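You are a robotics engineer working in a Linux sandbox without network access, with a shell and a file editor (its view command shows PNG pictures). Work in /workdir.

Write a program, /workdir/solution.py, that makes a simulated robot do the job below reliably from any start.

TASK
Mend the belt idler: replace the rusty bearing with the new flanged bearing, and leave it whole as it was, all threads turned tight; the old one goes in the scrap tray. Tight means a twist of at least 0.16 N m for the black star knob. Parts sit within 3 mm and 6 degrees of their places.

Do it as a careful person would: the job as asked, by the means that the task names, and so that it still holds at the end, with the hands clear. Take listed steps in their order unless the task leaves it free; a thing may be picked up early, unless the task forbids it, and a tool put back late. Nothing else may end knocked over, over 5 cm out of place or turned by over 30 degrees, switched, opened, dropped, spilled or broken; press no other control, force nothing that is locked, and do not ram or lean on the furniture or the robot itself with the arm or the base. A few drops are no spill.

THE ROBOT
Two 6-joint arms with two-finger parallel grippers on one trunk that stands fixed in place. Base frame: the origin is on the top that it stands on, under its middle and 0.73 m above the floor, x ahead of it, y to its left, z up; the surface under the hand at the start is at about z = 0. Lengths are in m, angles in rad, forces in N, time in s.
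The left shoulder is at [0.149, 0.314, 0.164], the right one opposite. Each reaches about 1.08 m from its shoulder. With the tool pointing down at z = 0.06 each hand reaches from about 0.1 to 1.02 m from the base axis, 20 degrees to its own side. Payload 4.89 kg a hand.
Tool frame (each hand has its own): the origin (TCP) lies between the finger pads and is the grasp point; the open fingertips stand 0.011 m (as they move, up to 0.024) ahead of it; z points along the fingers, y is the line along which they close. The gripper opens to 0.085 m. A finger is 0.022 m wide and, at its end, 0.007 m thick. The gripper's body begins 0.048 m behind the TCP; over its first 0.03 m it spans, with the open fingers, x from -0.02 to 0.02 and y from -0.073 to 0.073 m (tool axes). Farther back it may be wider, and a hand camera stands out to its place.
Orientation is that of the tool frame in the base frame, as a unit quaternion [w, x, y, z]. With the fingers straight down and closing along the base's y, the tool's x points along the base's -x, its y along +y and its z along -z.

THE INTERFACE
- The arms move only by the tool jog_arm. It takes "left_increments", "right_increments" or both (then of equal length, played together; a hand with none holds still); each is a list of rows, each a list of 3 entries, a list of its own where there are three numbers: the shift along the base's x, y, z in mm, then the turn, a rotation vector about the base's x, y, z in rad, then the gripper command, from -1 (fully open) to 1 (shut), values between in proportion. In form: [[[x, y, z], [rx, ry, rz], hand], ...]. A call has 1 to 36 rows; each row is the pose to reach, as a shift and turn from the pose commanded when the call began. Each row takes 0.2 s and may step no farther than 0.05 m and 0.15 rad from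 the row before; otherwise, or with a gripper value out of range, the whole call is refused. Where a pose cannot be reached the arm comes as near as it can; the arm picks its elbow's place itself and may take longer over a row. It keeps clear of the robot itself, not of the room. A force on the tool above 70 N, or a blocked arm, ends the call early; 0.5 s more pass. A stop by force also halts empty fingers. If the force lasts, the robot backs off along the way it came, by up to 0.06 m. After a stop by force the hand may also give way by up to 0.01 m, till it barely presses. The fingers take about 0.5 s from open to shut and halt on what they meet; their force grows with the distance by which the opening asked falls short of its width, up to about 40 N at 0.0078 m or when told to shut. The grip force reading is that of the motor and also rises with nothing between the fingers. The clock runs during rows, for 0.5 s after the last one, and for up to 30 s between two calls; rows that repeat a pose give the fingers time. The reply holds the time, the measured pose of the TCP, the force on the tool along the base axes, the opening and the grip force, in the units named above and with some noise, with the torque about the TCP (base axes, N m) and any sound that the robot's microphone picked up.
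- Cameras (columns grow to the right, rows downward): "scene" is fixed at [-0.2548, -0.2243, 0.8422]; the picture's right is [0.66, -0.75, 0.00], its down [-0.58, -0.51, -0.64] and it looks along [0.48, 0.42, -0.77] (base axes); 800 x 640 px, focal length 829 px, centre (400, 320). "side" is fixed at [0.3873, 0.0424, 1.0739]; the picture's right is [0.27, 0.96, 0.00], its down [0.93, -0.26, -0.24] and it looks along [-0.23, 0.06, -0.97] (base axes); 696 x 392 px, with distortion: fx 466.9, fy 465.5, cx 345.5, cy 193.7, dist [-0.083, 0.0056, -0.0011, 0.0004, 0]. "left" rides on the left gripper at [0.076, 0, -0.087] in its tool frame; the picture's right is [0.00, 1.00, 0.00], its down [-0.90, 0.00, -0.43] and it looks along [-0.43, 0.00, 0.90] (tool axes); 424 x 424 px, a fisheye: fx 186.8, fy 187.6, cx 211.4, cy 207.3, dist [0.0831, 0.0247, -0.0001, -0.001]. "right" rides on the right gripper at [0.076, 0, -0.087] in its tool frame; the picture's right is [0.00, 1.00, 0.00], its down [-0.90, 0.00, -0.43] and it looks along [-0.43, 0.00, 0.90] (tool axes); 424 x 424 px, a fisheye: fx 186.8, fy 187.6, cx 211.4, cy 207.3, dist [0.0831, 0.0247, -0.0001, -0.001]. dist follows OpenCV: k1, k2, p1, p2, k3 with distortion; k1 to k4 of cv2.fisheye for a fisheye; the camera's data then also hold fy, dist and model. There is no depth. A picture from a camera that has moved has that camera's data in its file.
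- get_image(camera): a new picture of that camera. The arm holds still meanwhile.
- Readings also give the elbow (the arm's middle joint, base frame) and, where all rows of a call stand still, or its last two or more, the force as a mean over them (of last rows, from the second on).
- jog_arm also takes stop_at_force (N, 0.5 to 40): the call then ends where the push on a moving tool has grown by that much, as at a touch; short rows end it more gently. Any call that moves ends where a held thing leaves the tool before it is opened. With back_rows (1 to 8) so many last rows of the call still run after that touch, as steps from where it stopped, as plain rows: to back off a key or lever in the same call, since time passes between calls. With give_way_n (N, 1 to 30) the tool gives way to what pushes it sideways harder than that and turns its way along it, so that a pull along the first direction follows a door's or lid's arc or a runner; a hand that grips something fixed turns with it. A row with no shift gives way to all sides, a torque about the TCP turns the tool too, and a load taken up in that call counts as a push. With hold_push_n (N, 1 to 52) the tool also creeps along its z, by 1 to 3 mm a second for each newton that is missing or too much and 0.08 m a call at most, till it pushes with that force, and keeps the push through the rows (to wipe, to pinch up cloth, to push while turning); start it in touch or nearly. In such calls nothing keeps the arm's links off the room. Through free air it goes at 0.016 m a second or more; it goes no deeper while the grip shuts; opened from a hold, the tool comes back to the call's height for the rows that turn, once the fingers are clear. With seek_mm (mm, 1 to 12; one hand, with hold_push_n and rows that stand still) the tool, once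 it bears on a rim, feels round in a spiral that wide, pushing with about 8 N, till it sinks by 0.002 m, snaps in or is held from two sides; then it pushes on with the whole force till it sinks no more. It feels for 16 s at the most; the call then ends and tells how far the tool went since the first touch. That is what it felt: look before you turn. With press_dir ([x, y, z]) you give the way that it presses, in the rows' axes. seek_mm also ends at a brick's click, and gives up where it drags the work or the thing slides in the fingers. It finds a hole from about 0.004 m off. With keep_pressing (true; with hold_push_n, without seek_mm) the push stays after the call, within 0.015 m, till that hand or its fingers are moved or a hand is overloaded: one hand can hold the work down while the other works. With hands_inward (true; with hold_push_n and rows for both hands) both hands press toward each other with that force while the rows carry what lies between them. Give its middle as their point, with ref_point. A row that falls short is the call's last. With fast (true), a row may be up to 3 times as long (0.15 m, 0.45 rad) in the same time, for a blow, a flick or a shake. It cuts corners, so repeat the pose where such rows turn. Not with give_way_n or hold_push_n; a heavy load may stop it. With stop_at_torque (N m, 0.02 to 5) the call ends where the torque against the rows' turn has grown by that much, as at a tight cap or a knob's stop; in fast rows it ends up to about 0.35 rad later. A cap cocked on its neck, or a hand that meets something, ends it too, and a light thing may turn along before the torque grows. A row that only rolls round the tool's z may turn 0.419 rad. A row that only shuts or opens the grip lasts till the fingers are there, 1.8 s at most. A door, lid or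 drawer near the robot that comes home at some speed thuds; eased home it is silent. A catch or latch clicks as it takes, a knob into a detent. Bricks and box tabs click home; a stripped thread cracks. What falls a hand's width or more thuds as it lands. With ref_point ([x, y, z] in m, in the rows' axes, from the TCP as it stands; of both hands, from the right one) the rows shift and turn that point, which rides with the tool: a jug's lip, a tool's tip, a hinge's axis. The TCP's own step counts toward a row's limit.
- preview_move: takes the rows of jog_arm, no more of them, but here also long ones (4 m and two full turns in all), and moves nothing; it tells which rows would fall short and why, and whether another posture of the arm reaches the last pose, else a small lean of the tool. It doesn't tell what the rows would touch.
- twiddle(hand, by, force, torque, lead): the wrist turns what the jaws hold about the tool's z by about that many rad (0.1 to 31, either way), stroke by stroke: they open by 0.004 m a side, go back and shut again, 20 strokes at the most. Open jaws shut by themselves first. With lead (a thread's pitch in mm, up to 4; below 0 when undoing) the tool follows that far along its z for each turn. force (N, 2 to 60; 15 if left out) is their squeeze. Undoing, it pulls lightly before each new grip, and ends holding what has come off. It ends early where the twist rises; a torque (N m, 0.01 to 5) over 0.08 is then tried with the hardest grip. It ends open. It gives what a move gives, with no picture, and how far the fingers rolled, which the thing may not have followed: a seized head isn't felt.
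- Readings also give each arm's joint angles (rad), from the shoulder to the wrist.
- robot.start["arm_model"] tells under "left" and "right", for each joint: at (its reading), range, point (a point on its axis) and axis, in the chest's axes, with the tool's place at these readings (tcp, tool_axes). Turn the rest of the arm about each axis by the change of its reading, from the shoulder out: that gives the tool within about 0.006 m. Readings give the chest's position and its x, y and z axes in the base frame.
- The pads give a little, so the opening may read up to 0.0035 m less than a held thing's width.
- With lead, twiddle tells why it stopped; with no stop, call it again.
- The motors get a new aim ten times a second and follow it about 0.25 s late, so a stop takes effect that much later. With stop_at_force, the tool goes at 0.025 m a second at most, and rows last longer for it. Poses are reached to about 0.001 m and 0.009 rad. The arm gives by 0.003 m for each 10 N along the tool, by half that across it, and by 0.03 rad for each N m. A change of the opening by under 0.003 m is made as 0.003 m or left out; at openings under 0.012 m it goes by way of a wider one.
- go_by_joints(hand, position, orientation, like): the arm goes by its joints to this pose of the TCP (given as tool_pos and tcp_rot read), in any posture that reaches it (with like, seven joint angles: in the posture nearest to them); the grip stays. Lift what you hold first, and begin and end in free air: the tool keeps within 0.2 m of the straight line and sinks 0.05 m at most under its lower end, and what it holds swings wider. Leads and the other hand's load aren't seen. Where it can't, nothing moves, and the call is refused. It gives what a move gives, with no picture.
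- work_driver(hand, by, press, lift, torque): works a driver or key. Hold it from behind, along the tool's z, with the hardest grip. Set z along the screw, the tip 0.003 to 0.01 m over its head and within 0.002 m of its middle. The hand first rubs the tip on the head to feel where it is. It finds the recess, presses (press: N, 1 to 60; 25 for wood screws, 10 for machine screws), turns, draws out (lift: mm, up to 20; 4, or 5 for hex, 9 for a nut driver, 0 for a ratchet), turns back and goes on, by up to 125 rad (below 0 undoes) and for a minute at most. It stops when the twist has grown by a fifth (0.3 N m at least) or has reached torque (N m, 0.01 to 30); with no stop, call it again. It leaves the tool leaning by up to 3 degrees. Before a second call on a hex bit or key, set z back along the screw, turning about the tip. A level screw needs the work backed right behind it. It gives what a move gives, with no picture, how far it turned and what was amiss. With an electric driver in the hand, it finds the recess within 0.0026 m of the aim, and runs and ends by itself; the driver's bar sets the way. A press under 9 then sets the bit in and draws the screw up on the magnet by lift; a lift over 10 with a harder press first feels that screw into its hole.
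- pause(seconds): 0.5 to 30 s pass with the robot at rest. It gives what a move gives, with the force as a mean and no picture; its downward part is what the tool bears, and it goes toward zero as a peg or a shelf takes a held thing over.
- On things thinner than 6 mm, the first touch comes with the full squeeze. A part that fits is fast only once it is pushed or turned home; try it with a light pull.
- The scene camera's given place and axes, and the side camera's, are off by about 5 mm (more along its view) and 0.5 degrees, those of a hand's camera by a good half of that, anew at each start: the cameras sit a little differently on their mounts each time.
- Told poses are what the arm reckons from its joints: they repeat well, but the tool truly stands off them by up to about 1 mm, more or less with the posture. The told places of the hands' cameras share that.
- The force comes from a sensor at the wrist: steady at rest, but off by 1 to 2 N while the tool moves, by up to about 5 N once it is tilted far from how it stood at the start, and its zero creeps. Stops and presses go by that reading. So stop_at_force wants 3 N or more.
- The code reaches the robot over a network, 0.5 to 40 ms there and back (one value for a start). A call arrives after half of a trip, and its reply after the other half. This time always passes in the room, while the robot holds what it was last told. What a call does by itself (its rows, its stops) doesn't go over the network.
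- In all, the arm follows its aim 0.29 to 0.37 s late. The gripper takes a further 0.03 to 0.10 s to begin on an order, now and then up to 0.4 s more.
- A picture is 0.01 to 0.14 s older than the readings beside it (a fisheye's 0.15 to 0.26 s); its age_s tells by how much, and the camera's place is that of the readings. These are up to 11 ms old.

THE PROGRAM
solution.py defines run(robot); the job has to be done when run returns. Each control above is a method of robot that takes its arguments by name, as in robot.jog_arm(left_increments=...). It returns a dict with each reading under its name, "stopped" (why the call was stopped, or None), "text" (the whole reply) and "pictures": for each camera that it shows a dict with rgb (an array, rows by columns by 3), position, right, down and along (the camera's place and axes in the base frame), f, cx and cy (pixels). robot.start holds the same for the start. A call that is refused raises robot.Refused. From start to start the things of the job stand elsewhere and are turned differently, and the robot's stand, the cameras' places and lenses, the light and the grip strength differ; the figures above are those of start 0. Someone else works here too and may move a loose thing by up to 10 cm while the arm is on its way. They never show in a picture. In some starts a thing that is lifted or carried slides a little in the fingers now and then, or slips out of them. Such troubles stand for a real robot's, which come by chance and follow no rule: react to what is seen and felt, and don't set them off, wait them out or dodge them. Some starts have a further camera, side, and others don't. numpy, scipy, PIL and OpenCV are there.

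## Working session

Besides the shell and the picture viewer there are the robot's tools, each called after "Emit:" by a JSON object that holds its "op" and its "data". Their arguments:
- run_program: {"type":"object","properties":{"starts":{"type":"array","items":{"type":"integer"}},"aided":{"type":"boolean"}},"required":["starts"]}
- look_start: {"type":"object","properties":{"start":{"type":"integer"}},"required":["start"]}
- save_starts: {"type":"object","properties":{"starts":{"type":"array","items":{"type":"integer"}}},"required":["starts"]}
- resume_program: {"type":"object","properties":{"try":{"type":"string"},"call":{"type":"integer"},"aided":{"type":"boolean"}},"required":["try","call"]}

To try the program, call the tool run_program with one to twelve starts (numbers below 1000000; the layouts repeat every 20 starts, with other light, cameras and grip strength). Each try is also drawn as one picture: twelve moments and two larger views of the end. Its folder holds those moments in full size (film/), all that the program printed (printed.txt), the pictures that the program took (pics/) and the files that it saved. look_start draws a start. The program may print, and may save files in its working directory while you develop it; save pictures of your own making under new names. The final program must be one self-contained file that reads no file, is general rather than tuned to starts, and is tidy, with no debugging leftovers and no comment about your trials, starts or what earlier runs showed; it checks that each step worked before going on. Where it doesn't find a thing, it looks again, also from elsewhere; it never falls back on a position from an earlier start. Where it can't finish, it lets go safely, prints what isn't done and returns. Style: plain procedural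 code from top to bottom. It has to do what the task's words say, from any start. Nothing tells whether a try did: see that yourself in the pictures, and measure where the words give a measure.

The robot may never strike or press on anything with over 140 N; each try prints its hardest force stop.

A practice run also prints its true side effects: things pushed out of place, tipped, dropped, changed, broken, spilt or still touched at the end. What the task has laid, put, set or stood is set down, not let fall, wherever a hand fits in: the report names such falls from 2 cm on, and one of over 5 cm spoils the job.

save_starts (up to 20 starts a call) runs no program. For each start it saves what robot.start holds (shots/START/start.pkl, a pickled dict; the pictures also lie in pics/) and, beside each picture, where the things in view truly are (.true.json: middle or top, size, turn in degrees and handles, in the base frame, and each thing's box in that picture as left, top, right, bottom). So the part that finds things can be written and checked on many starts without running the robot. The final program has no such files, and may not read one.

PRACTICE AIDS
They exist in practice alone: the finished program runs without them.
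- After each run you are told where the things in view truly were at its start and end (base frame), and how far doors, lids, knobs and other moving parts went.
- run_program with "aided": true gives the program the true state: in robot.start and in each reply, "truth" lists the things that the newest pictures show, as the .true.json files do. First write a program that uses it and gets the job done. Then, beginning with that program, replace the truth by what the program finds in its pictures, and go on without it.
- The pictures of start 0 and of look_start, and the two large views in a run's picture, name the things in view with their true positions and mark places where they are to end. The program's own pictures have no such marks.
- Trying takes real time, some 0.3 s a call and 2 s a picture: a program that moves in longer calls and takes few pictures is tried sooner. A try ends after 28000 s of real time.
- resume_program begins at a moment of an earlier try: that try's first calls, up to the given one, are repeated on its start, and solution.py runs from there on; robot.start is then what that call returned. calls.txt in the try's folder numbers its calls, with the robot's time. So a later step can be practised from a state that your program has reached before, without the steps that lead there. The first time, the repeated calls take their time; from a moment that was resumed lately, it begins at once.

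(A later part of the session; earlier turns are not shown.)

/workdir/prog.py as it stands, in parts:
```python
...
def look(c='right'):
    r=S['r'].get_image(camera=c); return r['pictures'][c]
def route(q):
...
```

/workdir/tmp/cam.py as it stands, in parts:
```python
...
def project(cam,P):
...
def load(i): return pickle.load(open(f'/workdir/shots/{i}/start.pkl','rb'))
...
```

Emit:
{"op": "run_program", "data": {"starts": [4,16], "aided": true}}

```text
start 4: the program ran to its end; ended at 388 s after 156 calls; force stops 0; side effects: idler bearing old is still touched; picture: runs/009_start4/film.png
truly, at the start (base frame, m): flanged bearing middle [0.224, 0.248, 0.01], turned -19.0 degrees; idler drum middle [0.135, 0.115, 0.073], turned -90.0 degrees; flanged bearing middle [0.135, 0.115, 0.098], turned -90.0 degrees; thrust collar middle [0.135, 0.115, 0.114], turned -90.0 degrees; black star knob middle [0.135, 0.115, 0.132], turned -90.0 degrees; rusty bearing middle [0.135, 0.115, 0.048], turned -90.0 degrees; scrap tray top [0.177, -0.113, 0.004], turned -66.0 degrees; idler leaflet middle [0.442, 0.166, 0.133], turned -90.0 degrees
truly, at the end (base frame, m): flanged bearing middle [0.224, 0.248, 0.01], turned -19.0 degrees; brass spacer middle [0.161, 0.03, 0.015], turned -134.0 degrees; idler drum middle [0.31, -0.23, 0.025], turned -105.0 degrees; flanged bearing middle [0.33, -0.12, 0.01], turned -90.0 degrees; thrust collar middle [0.27, -0.01, 0.006], turned -90.0 degrees; black star knob middle [0.23, 0.07, 0.012], turned 16.0 degrees; rusty bearing middle [0.177, -0.114, 0.018], turned -45.0 degrees; scrap tray top [0.177, -0.113, 0.004], turned -66.0 degrees; scrap tray middle [0.177, -0.113, 0.015], turned -66.0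 degrees; idler leaflet middle [0.442, 0.166, 0.133], turned -90.0 degrees
 -0.23, 0.039] -105.0 0 rel [ -0.5  -0.7 -21.6]
set drum t 335.2 [0.3099, -0.2299, 0.0469] F [0.0, 0.2, -1.9] gap 0.0577 stopped in row 10 (right hand): the force on the tool changed by as much as was asked; the
   T drum [0.31, -0.23, 0.025] -105.0 0 rel [  0.1  -0.1 -21.9]
   T drum [0.31, -0.23, 0.025] -105.0 0 rel [ -0.4   0.3 -60.8]
  choose [0.135 0.115 0.09  3.145 0.   ] 0.025
grip spacer t 351.1 [0.1352, 0.1149, 0.0902] F [0.1, 2.0, 0.7] gap 0.0183 
lifted t 353.6 [0.1346, 0.1148, 0.1896] F [0.0, 0.2, -0.8] gap 0.0183 
   T spacer [0.135, 0.115, 0.172] -90.0 1 rel [  0.4   0.2 -17.6]
spot [0.16 0.03] 0.05048371222257402
  choose [0.16  0.03  0.032 2.36  0.   ] 0.011
   T spacer [0.16, 0.03, 0.173] -135.0 0 rel [  0.3   0.4 -17.3]
   T spacer [0.159, 0.03, 0.029] -135.0 1 rel [ -0.4  -0.4 -17.1]
set spacer t 361.9 [0.1608, 0.03, 0.0323] F [-0.3, 0.2, 0.4] gap 0.0183 stopped in row 10 (right hand): the force on the tool changed by as much as was asked; the
   T spacer [0.161, 0.03, 0.015] -134.0 0 rel [  0.2   0.  -17.3]
   T spacer [0.161, 0.03, 0.015] -134.0 0 rel [  1.8   0.  -57.2]
  choose [0.132 0.117 0.062 2.622 0.52 ] 0.024
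grip rusty t 377.5 [0.132, 0.117, 0.0632] F [-2.3, 1.2, 0.0] gap 0.0425 
lifted t 380.3 [0.1314, 0.1172, 0.1899] F [-2.5, 1.2, -1.5] gap 0.0425 
   T rusty [0.135, 0.115, 0.175] -89.0 0 rel [  3.6  -2.2 -14.9]
  choose [ 0.173 -0.114  0.028  3.407  0.52 ] 0.017
   T rusty [0.177, -0.113, 0.175] -45.0 0 rel [  3.6   1.3 -15.4]
   T rusty [0.177, -0.114, 0.029] -45.0 0 rel [  4.3   0.6 -15. ]
t: 388.3
left_tool_pos: [0.4503, 0.4999, 0.4]
left_tcp_rot: [0.0, 0.0, 1.0, 0.0]
left_contact_force: [-0.2, 0.0, 0.0]
left_wrist_torque: [-0.01, 0.02, 0.0]
left_finger_gap: 0.085
left_grip_force: 0.2
left_joint angles: [-0.545, -0.264, 0.0, 1.662, 1.396, 1.571, -0.545]
left_elbow: [-0.0311, 0.3558, 0.574]
right_tool_pos: [0.1732, -0.1142, 0.033]
right_tcp_rot: [-0.033, 0.958, 0.127, 0.257]
right_contact_force: [-2.1, 1.3, -1.0]
right_wrist_torque: [-0.16, -0.24, -0.14]
right_finger_gap: 0.0425
right_grip_force: 30.8
right_joint angles: [1.075, 0.119, 0.0, 2.773, 3.269, 1.944, -2.403]
right_elbow: [0.078, -0.3721, 0.5861]
right hand out of reach, approached as far as the arm can: row 7 (row 7: the arm would meet the robot's body; short by 0.003 m and 0.0 rad)
right joints allow a turn about the tool's z of: [5.411, -0.524]
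chest position: [-0.0001, -0.0, 0.1641]
chest axes: [[1.0, 0.0, 0.0], [0.0, 1.0, 0.0], [0.0, 0.0, 1.0]]
STUCK reach

start 16: the program ran to its end; ended at 448 s after 195 calls; force stops 3, the hardest at 93 N; side effects: none; picture: runs/009_start16/film.png
truly, at the start (base frame, m): flanged bearing middle [0.016, -0.123, 0.01], turned 57.0 degrees; idler drum middle [0.235, 0.015, 0.073], turned -90.0 degrees; flanged bearing middle [0.235, 0.015, 0.098], turned -90.0 degrees; thrust collar middle [0.235, 0.015, 0.114], turned -90.0 degrees; black star knob middle [0.235, 0.015, 0.132], turned -90.0 degrees; rusty bearing middle [0.235, 0.015, 0.048], turned -90.0 degrees; scrap tray top [0.248, -0.347, 0.004], turned -71.0 degrees; idler leaflet middle [0.454, 0.124, 0.133], turned -93.0 degrees
truly, at the end (base frame, m): 
0.0, 0.0, 1.0, 0.0]
left_contact_force: [-0.8, -0.3, 0.3]
left_wrist_torque: [0.06, -0.12, 0.01]
left_finger_gap: 0.0851
left_grip_force: 0.0
left_joint angles: [-0.545, -0.265, 0.0, 1.662, 1.396, 1.571, -0.545]
left_elbow: [-0.032, 0.3558, 0.5739]
right_tool_pos: [0.2366, 0.0169, 0.0812]
right_tcp_rot: [0.008, -0.131, 0.991, 0.012]
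right_contact_force: [-2.2, -2.7, 3.9]
right_wrist_torque: [0.11, -0.09, 0.03]
right_finger_gap: 0.034
right_grip_force: 0.0
right_joint angles: [0.895, 0.133, 0.0, 2.182, 2.34, 1.566, 0.632]
right_elbow: [0.0899, -0.372, 0.585]
right joints allow a turn about the tool's z of: [2.269, -3.665]
chest position: [0.0001, 0.0, 0.164]
chest axes: [[1.0, 0.0001, 0.0], [-0.0001, 1.0, 0.0], [0.0, 0.0, 1.0]]
stops so far: 2, the hardest at 93 N
stopped in row 3 (right hand): the force on the tool passed its limit at 93 N (the readings are from after the stop); the commanded pose is now the measured one
pick spacer t 434.4 [0.2372, 0.0158, 0.0835] F [0.4, -5.4, 5.9] gap 0.012 
   T spacer [0.235, 0.015, 0.073] -90.0 0 rel [ -2.2  -0.8 -10.5]
  choose [0.235 0.015 0.09  0.265 0.   ] 0.025
STOP t 435.6 [0.2364, 0.0157, 0.088] F [-0.6, 0.2, 0.4] gap 0.012 stopped in row 3 (right hand): the force on the tool passed its limit at 88 N (the reading
t: 435.6
left_tool_pos: [0.4495, 0.4993, 0.4002]
left_tcp_rot: [0.0, 0.0, 1.0, 0.0]
left_contact_force: [-0.8, 0.3, 0.2]
left_wrist_torque: [-0.03, -0.11, 0.0]
left_finger_gap: 0.0851
left_grip_force: 0.3
left_joint angles: [-0.545, -0.265, 0.0, 1.662, 1.396, 1.571, -0.545]
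left_elbow: [-0.032, 0.3558, 0.5739]
right_tool_pos: [0.2364, 0.0157, 0.088]
right_tcp_rot: [0.007, -0.13, 0.992, -0.002]
right_contact_force: [-0.6, 0.2, 0.4]
right_wrist_torque: [-0.25, -0.11, 0.04]
right_finger_gap: 0.012
right_grip_force: 40.1
right_joint angles: [0.904, 0.126, 0.0, 2.159, 2.292, 1.585, 0.644]
right_elbow: [0.0871, -0.3739, 0.5861]
right joints allow a turn about the tool's z of: [2.269, -3.665]
chest position: [-0.0, -0.0001, 0.164]
chest axes: [[1.0, 0.0, 0.0], [0.0, 1.0, 0.0], [0.0, 0.0, 1.0]]
stops so far: 3, the hardest at 93 N
stopped in row 3 (right hand): the force on the tool passed its limit at 88 N (the readings are from after the stop); the commanded pose is now the measured one
   T spacer [0.235, 0.015, 0.073] -90.0 0 rel [ -1.4  -0.7 -15. ]
LOST spacer
   T spacer [0.235, 0.015, 0.073] -90.0 0 rel [ -1.4  -0.6 -15. ]
   T spacer [0.235, 0.015, 0.073] -90.0 0 rel [  -5.5   35.  -256.7]
STUCK lost
```

```bash
cd /workdir; ls runs
```

```text
002_start5
003_start5
004_start5
005_start5
006_start5
007_start5
008_start3
009_start16
009_start4
```

```bash
cd /workdir; grep -v "^left_\|^right\|^chest\|^t:" runs/009_start16/printed.txt | cut -c1-150 | head -90 | tail -62; grep -v "^left_\|^right\|^chest\|^t:" runs/009_start4/printed.txt | cut -c1-150 | head -14
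```

```text
   T upper [0.235, 0.015, 0.167] -90.0 179 rel [  0.    0.3 -22.7]
spot [0.13 0.09] 0.05412143947945071
  choose [0.13  0.09  0.032 1.051 0.   ] 0.025
   T upper [0.129, 0.09, 0.168] -90.0 180 rel [ -0.5  -0.4 -22. ]
   T upper [0.13, 0.09, 0.025] -90.0 180 rel [  0.   -0.1 -22.6]
set upper t 309.1 [0.1301, 0.0899, 0.0324] F [0.0, 0.2, 0.2] gap 0.0423 stopped in row 10 (right hand): the force on the tool changed by as much as wa
   T upper [0.13, 0.09, 0.01] -89.0 180 rel [ -0.1   0.1 -22.4]
   T upper [0.13, 0.09, 0.01] -89.0 180 rel [ -0.2  -0.2 -62.4]
  choose [0.235 0.015 0.094 1.051 0.   ] 0.025
grip drum t 324.3 [0.2349, 0.0144, 0.0944] F [-0.4, -0.6, 3.1] gap 0.0559 
lifted t 326.8 [0.2348, 0.0155, 0.1896] F [0.3, 0.1, -2.8] gap 0.0559 
   T drum [0.235, 0.015, 0.073] -90.0 0 rel [   0.2   -0.5 -116.6]
spot [ 0.31 -0.16] 0.059390885477779015
  choose [ 0.31  -0.16   0.046  1.051  0.   ] 0.025
   T drum [0.235, 0.015, 0.073] -90.0 0 rel [ -75.1  175.  -116.7]
   T drum [0.235, 0.015, 0.073] -90.0 0 rel [-74.7 175.1  12.2]
set drum t 335.2 [0.3099, -0.1601, 0.0467] F [-0.1, -0.3, -2.0] gap 0.0559 stopped in row 10 (right hand): the force on the tool changed by as much as
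   T drum [0.235, 0.015, 0.073] -90.0 0 rel [-74.9 175.1  26.3]
   T drum [0.235, 0.015, 0.073] -90.0 0 rel [-74.9 175.  -12.8]
  choose [0.235 0.015 0.09  1.051 0.   ] 0.025
grip spacer t 350.3 [0.2348, 0.0149, 0.09] F [-0.3, 0.0, 0.4] gap 0.0184 
lifted t 352.8 [0.2354, 0.0151, 0.1902] F [-0.1, 0.2, -1.0] gap 0.0184 
   T spacer [0.235, 0.015, 0.073] -90.0 0 rel [-4.000e-01 -1.000e-01 -1.172e+02]
spot [ 0.15 -0.12] 0.05656788930185918
  choose [ 0.15  -0.12   0.032  1.051  0.   ] 0.025
   T spacer [0.235, 0.015, 0.073] -90.0 0 rel [  85.4  135.4 -116.4]
   T spacer [0.235, 0.015, 0.073] -90.0 0 rel [ 84.7 134.9  25.1]
set spacer t 359.8 [0.1501, -0.12, 0.0318] F [0.2, 0.3, 0.2] gap 0.0184 stopped in row 10 (right hand): the force on the tool changed by as much as wa
   T spacer [0.235, 0.015, 0.073] -90.0 0 rel [ 84.9 135.   41.2]
   T spacer [0.235, 0.015, 0.073] -90.0 0 rel [ 84.8 135.3   0.6]
  choose [0.237 0.018 0.062 1.051 0.52 ] 0.025
grip rusty t 376.4 [0.2371, 0.0183, 0.0625] F [1.6, -0.3, -0.4] gap 0.0423 
lifted t 379.4 [0.237, 0.0183, 0.1901] F [1.1, -0.6, -2.5] gap 0.0423 
  choose [ 0.252 -0.346  0.028  0.265  0.52 ] 0.018
set rusty t 387.6 [0.2526, -0.3461, 0.0287] F [0.5, -0.4, 0.7] gap 0.0423 stopped in row 10 (right hand): the force on the tool changed by as much as 
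  choose [ 0.02  -0.122  0.026  0.265  0.52 ] 0.025
pick new t 403.4 [0.0204, -0.1219, 0.0262] F [1.0, 0.2, 0.0] gap 0.0439 
   T new [0.016, -0.123, 0.01] 57.0 0 rel [ -4.4  -1.1 -16.2]
  choose [0.239 0.016 0.064 0.265 0.52 ] 0.025
   T new [0.016, -0.123, 0.01] 57.0 0 rel [-222.6 -138.8 -154.7]
seat new t 414.9 [0.2388, 0.0162, 0.0645] F [1.0, 0.0, 0.7] gap 0.0439 stopped in row 23 (right hand): the force on the tool changed by as much as was
   T new [0.016, -0.123, 0.01] 57.0 0 rel [-222.8 -139.2  -54.5]
   T new [0.016, -0.123, 0.01] 57.0 0 rel [-222.6 -138.9 -149.8]
  choose [ 0.15  -0.12   0.032  0.265  0.   ] 0.025
MOVED spacer [ 0.15 -0.12] {'name': 'brass spacer', 'centre': [0.235, 0.015, 0.073], 'size': [0.018, 0.018, 0.03], 'yaw': -90.0, 'tilt': 0, 'foot_top_
  choose [0.235 0.015 0.032 0.265 0.   ] -0.044
STOP t 431.1 [0.2357, 0.0155, 0.0811] F [0.6, -0.4, 2.7] gap 0.034 stopped in row 6 (right hand): the force on the tool passed its limit at 70 N (the 
stops so far: 1, the hardest at 70 N
stopped in row 6 (right hand): the force on the tool passed its limit at 70 N (the readings are from after the stop); the commanded pose is now the me
STOP t 432.2 [0.2366, 0.0169, 0.0812] F [-2.2, -2.7, 3.9] gap 0.034 stopped in row 3 (right hand): the force on the tool passed its limit at 93 N (the
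stops so far: 2, the hardest at 93 N
stopped in row 3 (right hand): the force on the tool passed its limit at 93 N (the readings are from after the stop); the commanded pose is now the me
pick spacer t 434.4 [0.2372, 0.0158, 0.0835] F [0.4, -5.4, 5.9] gap 0.012 
   T spacer [0.235, 0.015, 0.073] -90.0 0 rel [ -2.2  -0.8 -10.5]
  choose [0.235 0.015 0.09  0.265 0.   ] 0.025
STOP t 435.6 [0.2364, 0.0157, 0.088] F [-0.6, 0.2, 0.4] gap 0.012 stopped in row 3 (right hand): the force on the tool passed its limit at 88 N (the r
stops so far: 3, the hardest at 93 N
stopped in row 3 (right hand): the force on the tool passed its limit at 88 N (the readings are from after the stop); the commanded pose is now the me
   T spacer [0.235, 0.015, 0.073] -90.0 0 rel [ -1.4  -0.7 -15. ]
LOST spacer
   T spacer [0.235, 0.015, 0.073] -90.0 0 rel [ -1.4  -0.6 -15. ]
   T spacer [0.235, 0.015, 0.073] -90.0 0 rel [  -5.5   35.  -256.7]
  choose [0.135 0.115 0.15  1.571 0.   ] 0.025
grip knob t 50.8 [0.135, 0.1151, 0.1504] F [-2.8, 0.2, 0.3] gap 0.0296 
tw t 127.6 [0.1345, 0.1146, 0.1535] F [-0.3, 0.4, 0.0] gap 0.0449 
tw t 190.0 [0.135, 0.1155, 0.1554] F [-0.6, 0.1, 0.7] gap 0.0449 
tw t 250.3 [0.135, 0.1151, 0.1631] F [-0.4, -0.3, -0.7] gap 0.0296 it has come off its thread and is still held
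lifted t 251.7 [0.1351, 0.1154, 0.19] F [-0.3, 0.4, 0.1] gap 0.0296 
   T knob [0.135, 0.115, 0.172] 40.0 1 rel [ -0.1  -0.4 -18. ]
spot [0.23 0.07] 0.05864791815348114
  choose [0.23  0.07  0.029 3.407 0.   ] 0.024
   T knob [0.23, 0.07, 0.172] 15.0 2 rel [  0.2   0.  -18. ]
   T knob [0.23, 0.07, 0.026] 16.0 1 rel [ -0.4   0.2 -18.3]
set knob t 259.3 [0.2299, 0.07, 0.0299] F [-0.2, 0.4, 0.9] gap 0.0296 stopped in row 10 (right hand): the force on the tool changed by as much as was 
   T knob [0.23, 0.07, 0.012] 16.0 1 rel [  0.1   0.  -17.9]
   T knob [0.23, 0.07, 0.012] 16.0 0 rel [  0.1  -0.2 -57. ]
```

```bash
cd /workdir; cat > tmp/logs.py <<'E'
import pickle,numpy as np,cv2,glob
def log(name): return pickle.load(open(glob.glob(f'/workdir/runs/{name}*/log.pkl')[0],'rb'))
def pics(L,c='right'): return [(e['n'],e['reply']['pictures'][c],e) for e in L if c in e['reply'].get('pictures',{})]
def sheet(items,out,cols=6,sc=1.0,crop=None,gamma=.75):
    ims=[]
    for tag,im in items:
        im=im[:,:,::-1] if im.ndim==3 else cv2.cvtColor(im,cv2.COLOR_GRAY2BGR)
        if crop: im=im[crop[1]:crop[3],crop[0]:crop[2]]
        im=cv2.resize(np.ascontiguousarray(im),None,fx=sc,fy=sc,interpolation=cv2.INTER_CUBIC if sc>1 else cv2.INTER_AREA)
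        im=(255*(np.clip(im,0,255)/255)**gamma).astype('uint8'); cv2.putText(im,str(tag),(3,12),0,0.42,(0,255,255),1); ims.append(im)
    H=max(i.shape[0] for i in ims);W=max(i.shape[1] for i in ims);rows=(len(ims)+cols-1)//cols
    S=np.zeros((rows*H,cols*W,3),'uint8')
    for k,im in enumerate(ims): S[k//cols*H:k//cols*H+im.shape[0],k%cols*W:k%cols*W+im.shape[1]]=im
    cv2.imwrite(out,S)
E
python3 - <<'E'
import sys;sys.path.insert(0,'tmp')
from logs import *
for nm in ['009_start16','009_start4']:
    L=log(nm)
    print(nm,' '.join(f"{e['n']}{e['call'][0]}:{len(e['reply'].get('truth',[]))}" for e in L if e['call']!='preview_move'))
    print([ (e['n'],e['reply']['text'].split('\n')[-2:]) for e in L if e['call']=='twiddle'])
a=pics(log('009_start16'));b=pics(log('009_start4'))
sheet([(n,p['rgb']) for n,p,e in a[1:3]+b[1:3]+a[3:5]+b[3:5]],'tmp/a.png',4,1.1)
E
head -12 runs/009_start16/printed.txt | cut -c1-150
```

```text
009_start16 0s:8 1j:7 2j:8 3j:8 4j:8 5g:7 6g:7 7j:7 8j:7 9g:7 11j:8 12g:8 14j:8 15j:8 16g:8 18j:8 19j:8 20g:8 22j:8 23j:8 24g:8 26j:8 27j:8 28j:8 29g:8 31j:8 32j:8 33g:8 35j:8 36j:8 37g:8 38j:8 39j:8 40g:8 41t:8 42t:8 43t:8 44j:8 45g:8 47j:8 48j:8 49g:8 50j:8 51j:8 52j:8 53j:8 54g:9 56j:9 57j:9 58j:9 59j:9 60g:8 61j:8 62j:8 63g:8 64j:8 65g:8 67j:8 68j:8 69g:8 70j:8 71j:8 72j:8 73j:8 74g:9 76j:9 77j:9 78j:9 79j:9 80g:8 81j:8 82j:8 83g:8 84j:8 85g:9 87j:8 88g:8 89j:8 90j:8 91j:0 92j:0 93g:0 95j:0 96j:0 97j:0 98j:0 99g:0 100j:0 101j:0 102g:0 103j:0 104g:0 106j:0 107j:0 108g:0 109j:0 110j:0 111j:0 112j:0 113g:0 115j:0 116j:0 117j:0 118j:0 119g:0 120j:0 121j:0 122g:0 123j:0 124g:0 126j:0 127g:0 128j:0 129j:0 130j:0 131j:0 132g:0 134j:0 135j:0 136j:0 137j:0 138g:0 139j:0 140j:0 141g:0 142j:0 143g:0 145j:0 146g:0 147j:0 148j:0 149j:0 150j:0 151g:0 152j:0 154j:0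 155j:0 156j:0 157g:0 158j:0 159j:0 160j:0 161g:0 163j:0 164j:0 165j:0 166g:0 167j:0 168j:0 169j:0 170g:0 171j:0 173j:0 174j:0 175j:0 176g:0 178j:0 179j:0 180j:0 181g:0 182j:0 183j:0 184j:0 185g:0 187j:0 188p:0 189g:0 190g:0 191j:0 192j:0 193j:0 194j:0 195g:0
[(41, ['fingers rolled: -14.504', 'strokes: 7']), (42, ['fingers rolled: -12.566', 'strokes: 5']), (43, ['strokes: 5', 'stopped: it has come off its thread and is still held'])]
009_start4 0s:8 1j:8 2j:9 3j:9 4j:9 5g:9 6g:9 7j:9 8j:9 9g:9 11j:9 12g:9 14j:9 15j:9 16g:9 18j:9 19j:9 20j:9 21g:9 23j:9 24j:9 25g:9 27j:9 28j:9 29j:9 30g:9 32j:9 33j:9 34g:9 36j:9 37j:9 38j:9 39g:9 40j:9 41j:9 42g:9 43t:9 44t:9 45t:9 46j:9 47g:9 49j:9 50j:9 51g:9 52j:9 53j:9 54j:9 55j:9 56g:9 58j:9 59j:9 60j:9 61j:9 62g:9 63j:9 64j:9 65g:9 66j:9 67g:9 69j:9 70j:9 71g:9 72j:9 73j:9 74j:9 75j:9 76g:9 78j:9 79j:9 80j:9 81j:9 82g:9 83j:9 84j:9 85g:9 86j:9 87g:10 89j:10 90j:10 91g:9 92j:9 93j:9 94j:9 95j:9 96g:9 98j:9 99j:9 100j:9 101j:9 102g:10 103j:10 104j:10 105g:10 106j:10 107g:10 110j:10 111j:10 112g:10 113j:10 114j:10 115j:10 116j:10 117g:10 119j:10 120j:10 121j:10 122j:10 123g:10 124j:10 125j:10 126g:10 127j:10 128g:10 130j:10 131j:10 132g:10 133j:10 134j:10 135j:10 136j:10 137g:10 141j:10 142j:10 143j:10 144j:10 145g:10 146j:10 147j:10 148g:10 149j:10 150g:10 152j:10 153j:10 154g:10 155j:10 156j:10
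[(43, ['fingers rolled: -14.853', 'strokes: 7']), (44, ['fingers rolled: -12.566', 'strokes: 5']), (45, ['strokes: 5', 'stopped: it has come off its thread and is still held'])]
  choose [0.235 0.015 0.15  1.571 0.   ] 0.025
grip knob t 51.6 [0.2353, 0.0155, 0.1506] F [-2.2, 2.6, 0.1] gap 0.0297 
tw t 126.7 [0.235, 0.0152, 0.1538] F [-0.2, 0.2, -0.5] gap 0.0449 
tw t 190.0 [0.2351, 0.0149, 0.1566] F [0.0, -0.3, -0.4] gap 0.0449 
tw t 251.6 [0.2355, 0.0147, 0.1635] F [-0.3, -0.1, -0.5] gap 0.0297 it has come off its thread and is still held
lifted t 253.1 [0.2352, 0.0145, 0.1901] F [-0.2, 0.0, -0.9] gap 0.0297 
   T knob [0.235, 0.015, 0.171] 21.0 1 rel [ -0.2   0.5 -19.1]
spot [ 0.23 -0.09] 0.058501077206659785
  choose [ 0.23  -0.09   0.029  2.098  0.   ] 0.022
   T knob [0.23, -0.09, 0.171] -60.0 1 rel [ -0.3   0.6 -18.2]
   T knob [0.229, -0.09, 0.026] -60.0 1 rel [ -0.2   0.6 -18.5]
set knob t 262.4 [0.2299, -0.0899, 0.0303] F [0.0, 0.0, 0.6] gap 0.0297 stopped in row 10 (right hand): the force on the tool changed by as much as wa
```

View /workdir/tmp/a.png

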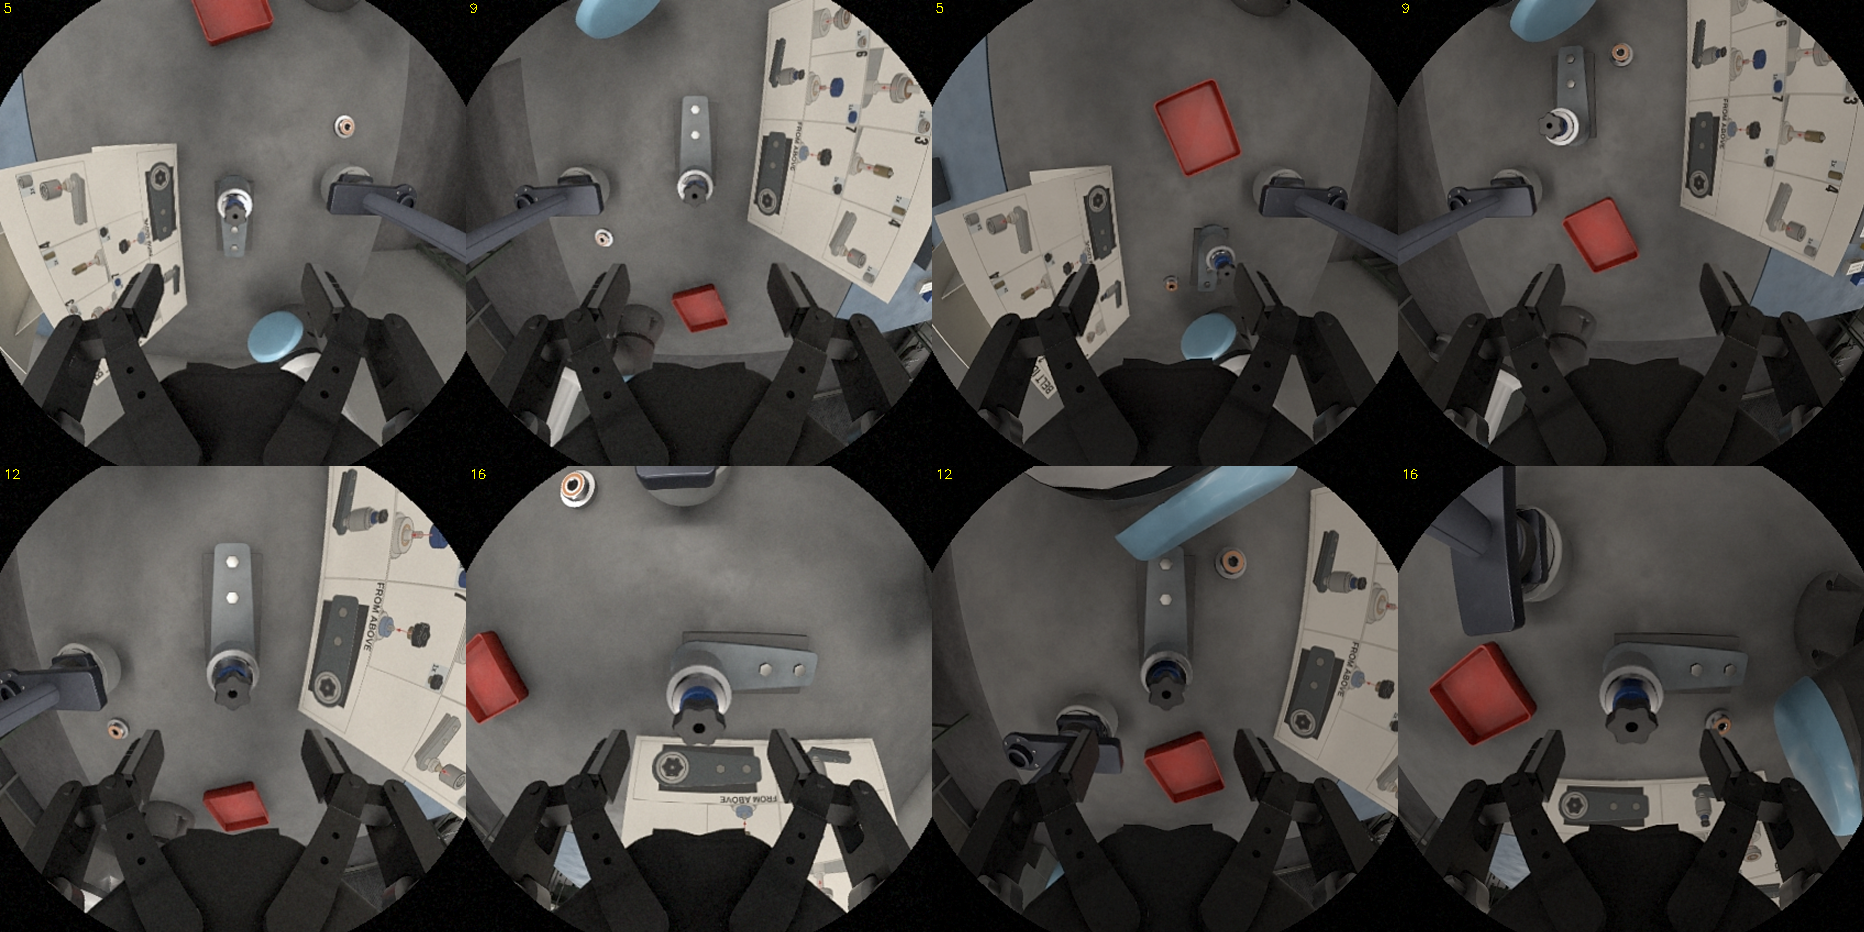

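```bash
cd /workdir; python3 - <<'E'
import sys;sys.path.insert(0,'tmp')
from logs import *
from cam import *
c=load(1)['pictures']['scene']
for u in [(183,225),(105,540),(680,500),(570,205)]:
    d=c['along']+c['right']*(u[0]-400)/c['f']+c['down']*(u[1]-320)/c['f']; print(u,c['position']-d*c['position'][2]/d[2])
for i in range(20): print(i,load(i)['pictures']['side']['position'],load(i)['left_joint angles'][0],end=' | ')
a=pics(log('009_start16'))
sheet([(n,p['rgb']) for n,p,e in a if 85<=n<=170],'tmp/a.png',7,1.2,crop=(100,110,324,334))
E
```

```text
(183, 225) [0.65753229 0.62704385 0.        ]
(105, 540) [-0.17911513  0.62057037  0.        ]
(680, 500) [-0.18411341 -0.61185083  0.        ]
(570, 205) [ 6.60205486e-01 -6.02260864e-01  1.11022302e-16]
0 [0.3873 0.0424 1.0739] -0.698 | 1 [0.0441 0.0794 1.1258] 0.351 | 2 [-0.0674  0.0361  1.3793] -0.374 | 3 [0.1201 0.1177 1.0048] 0.176 | 4 [-0.0995 -0.0719  1.097 ] -0.763 | 5 [-0.1941 -0.0208  1.3646] -0.246 | 6 [-0.074   0.2229  1.3842] -0.042 | 7 [0.1364 0.1477 1.0887] -0.028 | 8 [-0.0644  0.0371  1.0463] -0.084 | 9 [-0.0838  0.0775  1.1492] -0.452 | 10 [-0.0418  0.1741  1.0716] -0.187 | 11 [0.2262 0.1586 1.0475] 0.091 | 12 [0.4177 0.0354 1.4096] -0.202 | 13 [-2.0000e-04  4.8900e-02  1.0663e+00] -0.222 | 14 [-0.0769 -0.0888  1.1208] -0.314 | 15 [-0.0778  0.3331  1.3429] -0.152 | 16 [-0.1472 -0.2253  1.1255] 0.545 | 17 [0.23   0.2494 1.1353] -0.129 | 18 [0.3019 0.0327 1.4336] -0.569 | 19 [-0.0298 -0.7767  0.5057] -0.309 | 
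```

View /workdir/tmp/a.png

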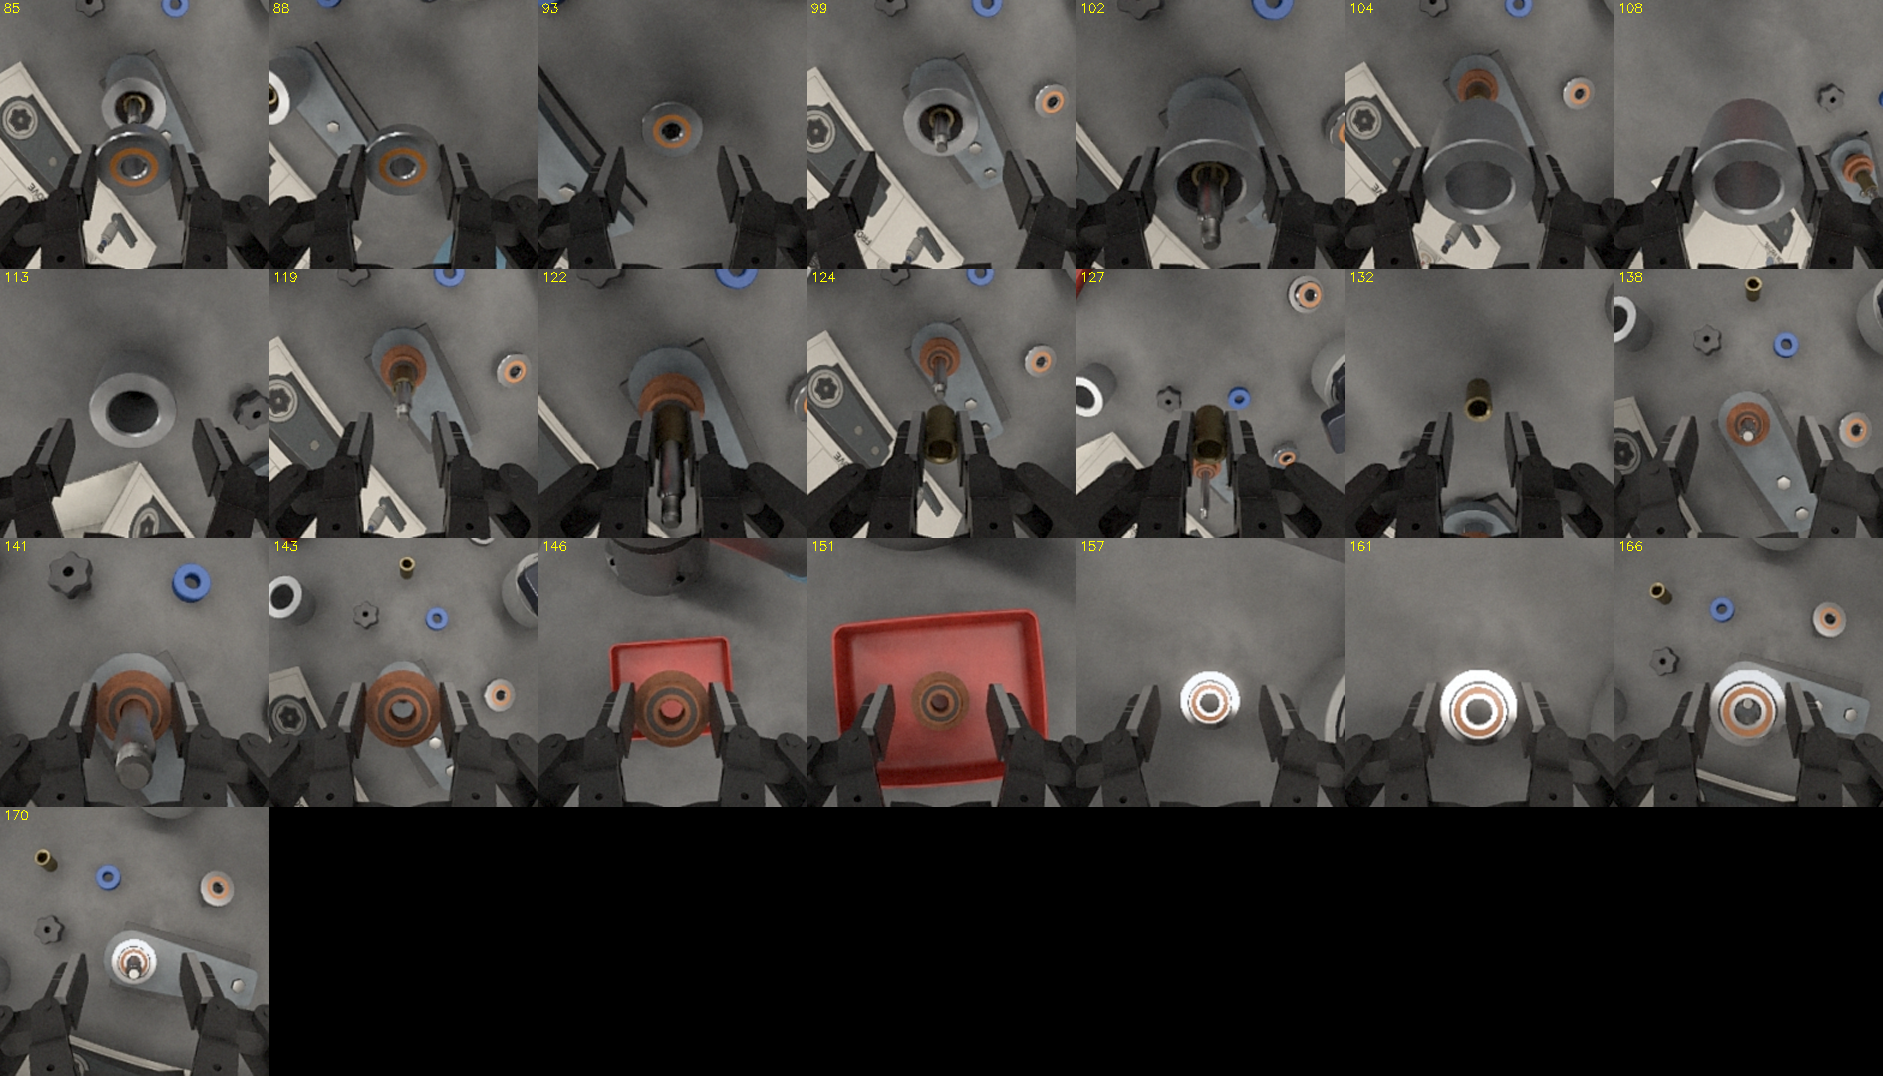

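```bash
cd /workdir; cat > tmp/v0.py <<'E'
import sys;sys.path.insert(0,'/workdir/tmp')
from logs import *
from cam import *
def top(pic,c,half,cell):
    n=int(round(half/cell)); a=np.arange(-n,n+1)*cell
    X,Y=np.meshgrid(c[0]+a,c[1]+a); u=project(pic,np.stack([X,Y,np.full_like(X,c[2])],-1)).reshape(*X.shape,2).astype('float32')
    return cv2.remap(pic['rgb'].astype('float32'),u[...,0],u[...,1],cv2.INTER_CUBIC)
def sym(v,cell,r0,r1):
    g=cv2.GaussianBlur(np.log(v.clip(0)+12),(0,0),0.0004/cell); d=cv2.Sobel(g,cv2.CV_32F,1,0)+1j*cv2.Sobel(g,cv2.CV_32F,0,1)
    w=(d**2).sum(2); w/=np.sqrt(np.abs(w))+1e-6
    n=int(r1/cell)+1; a=np.arange(-n,n+1)*cell; Z=a[None]+1j*a[:,None]; K=((abs(Z)>r0)&(abs(Z)<r1))*(Z/(abs(Z)+1e-9))**2/(abs(Z)+1e-3)
    return cv2.filter2D(w.real.astype('f4'),-1,K.real.astype('f4'))+cv2.filter2D(w.imag.astype('f4'),-1,K.imag.astype('f4'))
if __name__=='__main__':
    a={n:p for n,p,e in pics(log('009_start16'))}; E={n:e for n,p,e in pics(log('009_start16'))}
    items=[]
    for n,name,dz,r in [(45,'knob',-.019+.0115,.006),(54,'knob',None,.006),(65,'collar',.012-.026,.016),(85,'upper',.02-.0325,.015),(104,'drum',.004,.03),(124,'spacer',-.002,.011),(143,'rusty',-.0045,.022),(161,'new',-.0062,.022)]:
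        p=np.array(E[n]['reply']['right_tool_pos']); c=p+[0,0,dz] if dz else np.array([.23,-.09,.023])
        cell=.000125; v=top(a[n],c,.042,cell); s=sym(v,cell,.002,r); m=v.shape[0]//2; k=int(.009/cell); i,j=np.unravel_index(s[m-k:m+k,m-k:m+k].argmax(),(2*k,2*k)); c=c+[(j-k)*cell,(i-k)*cell,0]
        v=top(a[n],c,.03,cell).clip(0,255).astype('uint8'); print(name,np.round((c-p)*1000,1))
        for x in range(-30,31): cv2.line(v,(240+8*x,240),(240+8*x,240+(8 if x%5==0 else 3)),(0,255,0))
        items.append((f'{n} {name}',v))
    sheet(items,'/workdir/tmp/a.png',4,1.0,gamma=.6)
E
python3 tmp/v0.py
```

```text
Traceback (most recent call last):
  File "/workdir/tmp/v0.py", line 17, in <module>
    p=np.array(E[n]['reply']['right_tool_pos']); c=p+[0,0,dz] if dz else np.array([.23,-.09,.023])
               ~~~~~~~~~~~~~^^^^^^^^^^^^^^^^^^
KeyError: 'right_tool_pos'
```

View /workdir/tmp/a.png

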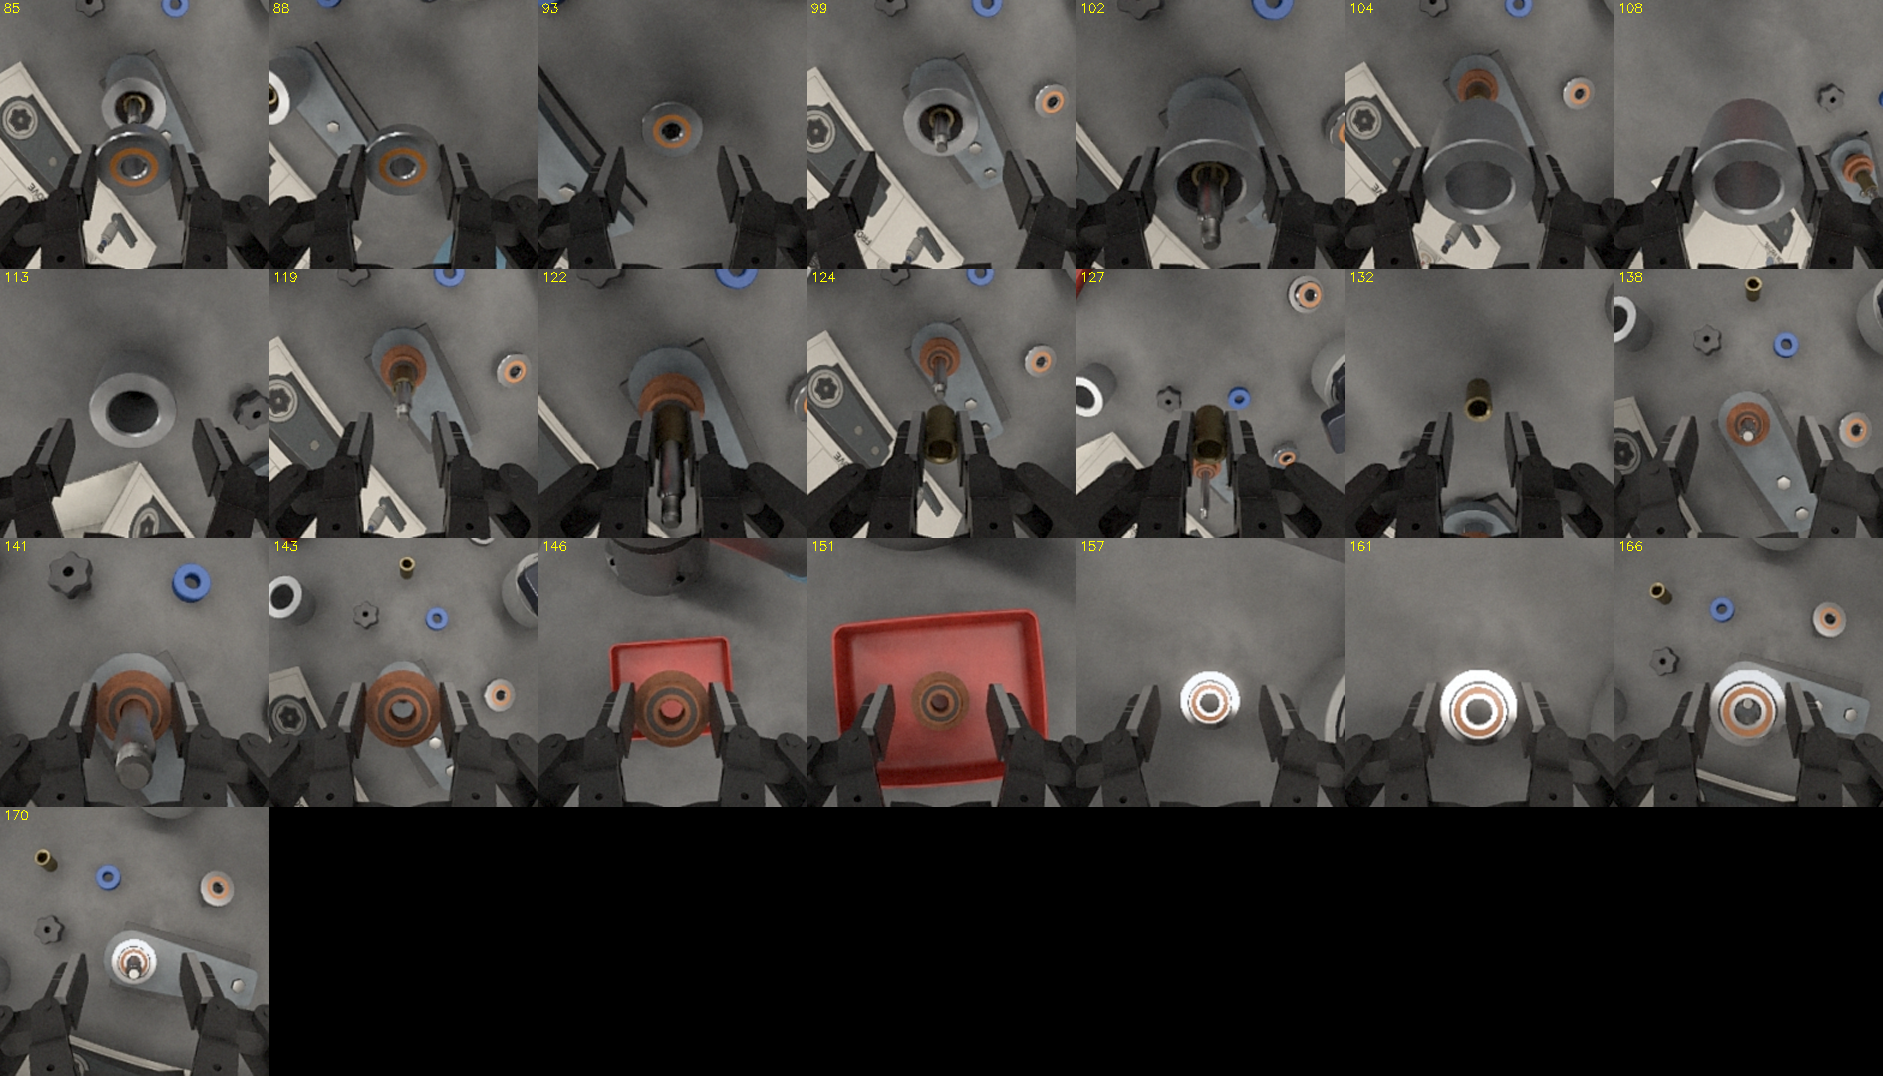

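```bash
cd /workdir; python3 - <<'E'
import re
s=open('tmp/logs.py').read()
s=s.replace("def log(name): return pickle.load(open(glob.glob(f'/workdir/runs/{name}*/log.pkl')[0],'rb'))","""def log(name):
    L=pickle.load(open(sorted(glob.glob(f'/workdir/runs/{name}*/log.pkl'),key=len)[0],'rb')); last=None
    for e in L:
        if 'right_tool_pos' in e['reply']: last=e['reply']
        e['last']=last
    return L""")
open('tmp/logs.py','w').write(s)
E
sed -i "s/E\[n\]\['reply'\]\['right_tool_pos'\]/E[n]['last']['right_tool_pos']/" tmp/v0.py; python3 tmp/v0.py
```

```text
knob [-3.3  0.1 -7.5]
knob [ -0.8   1.8 -46.7]
collar [  1.6  -1.9 -14. ]
upper [  0.6   1.7 -12.5]
drum [ 1.  -0.9  4. ]
spacer [-0.5  2.5 -2. ]
rusty [-2.  -2.2 -4.5]
new [-3.5 -0.4 -6.2]
```

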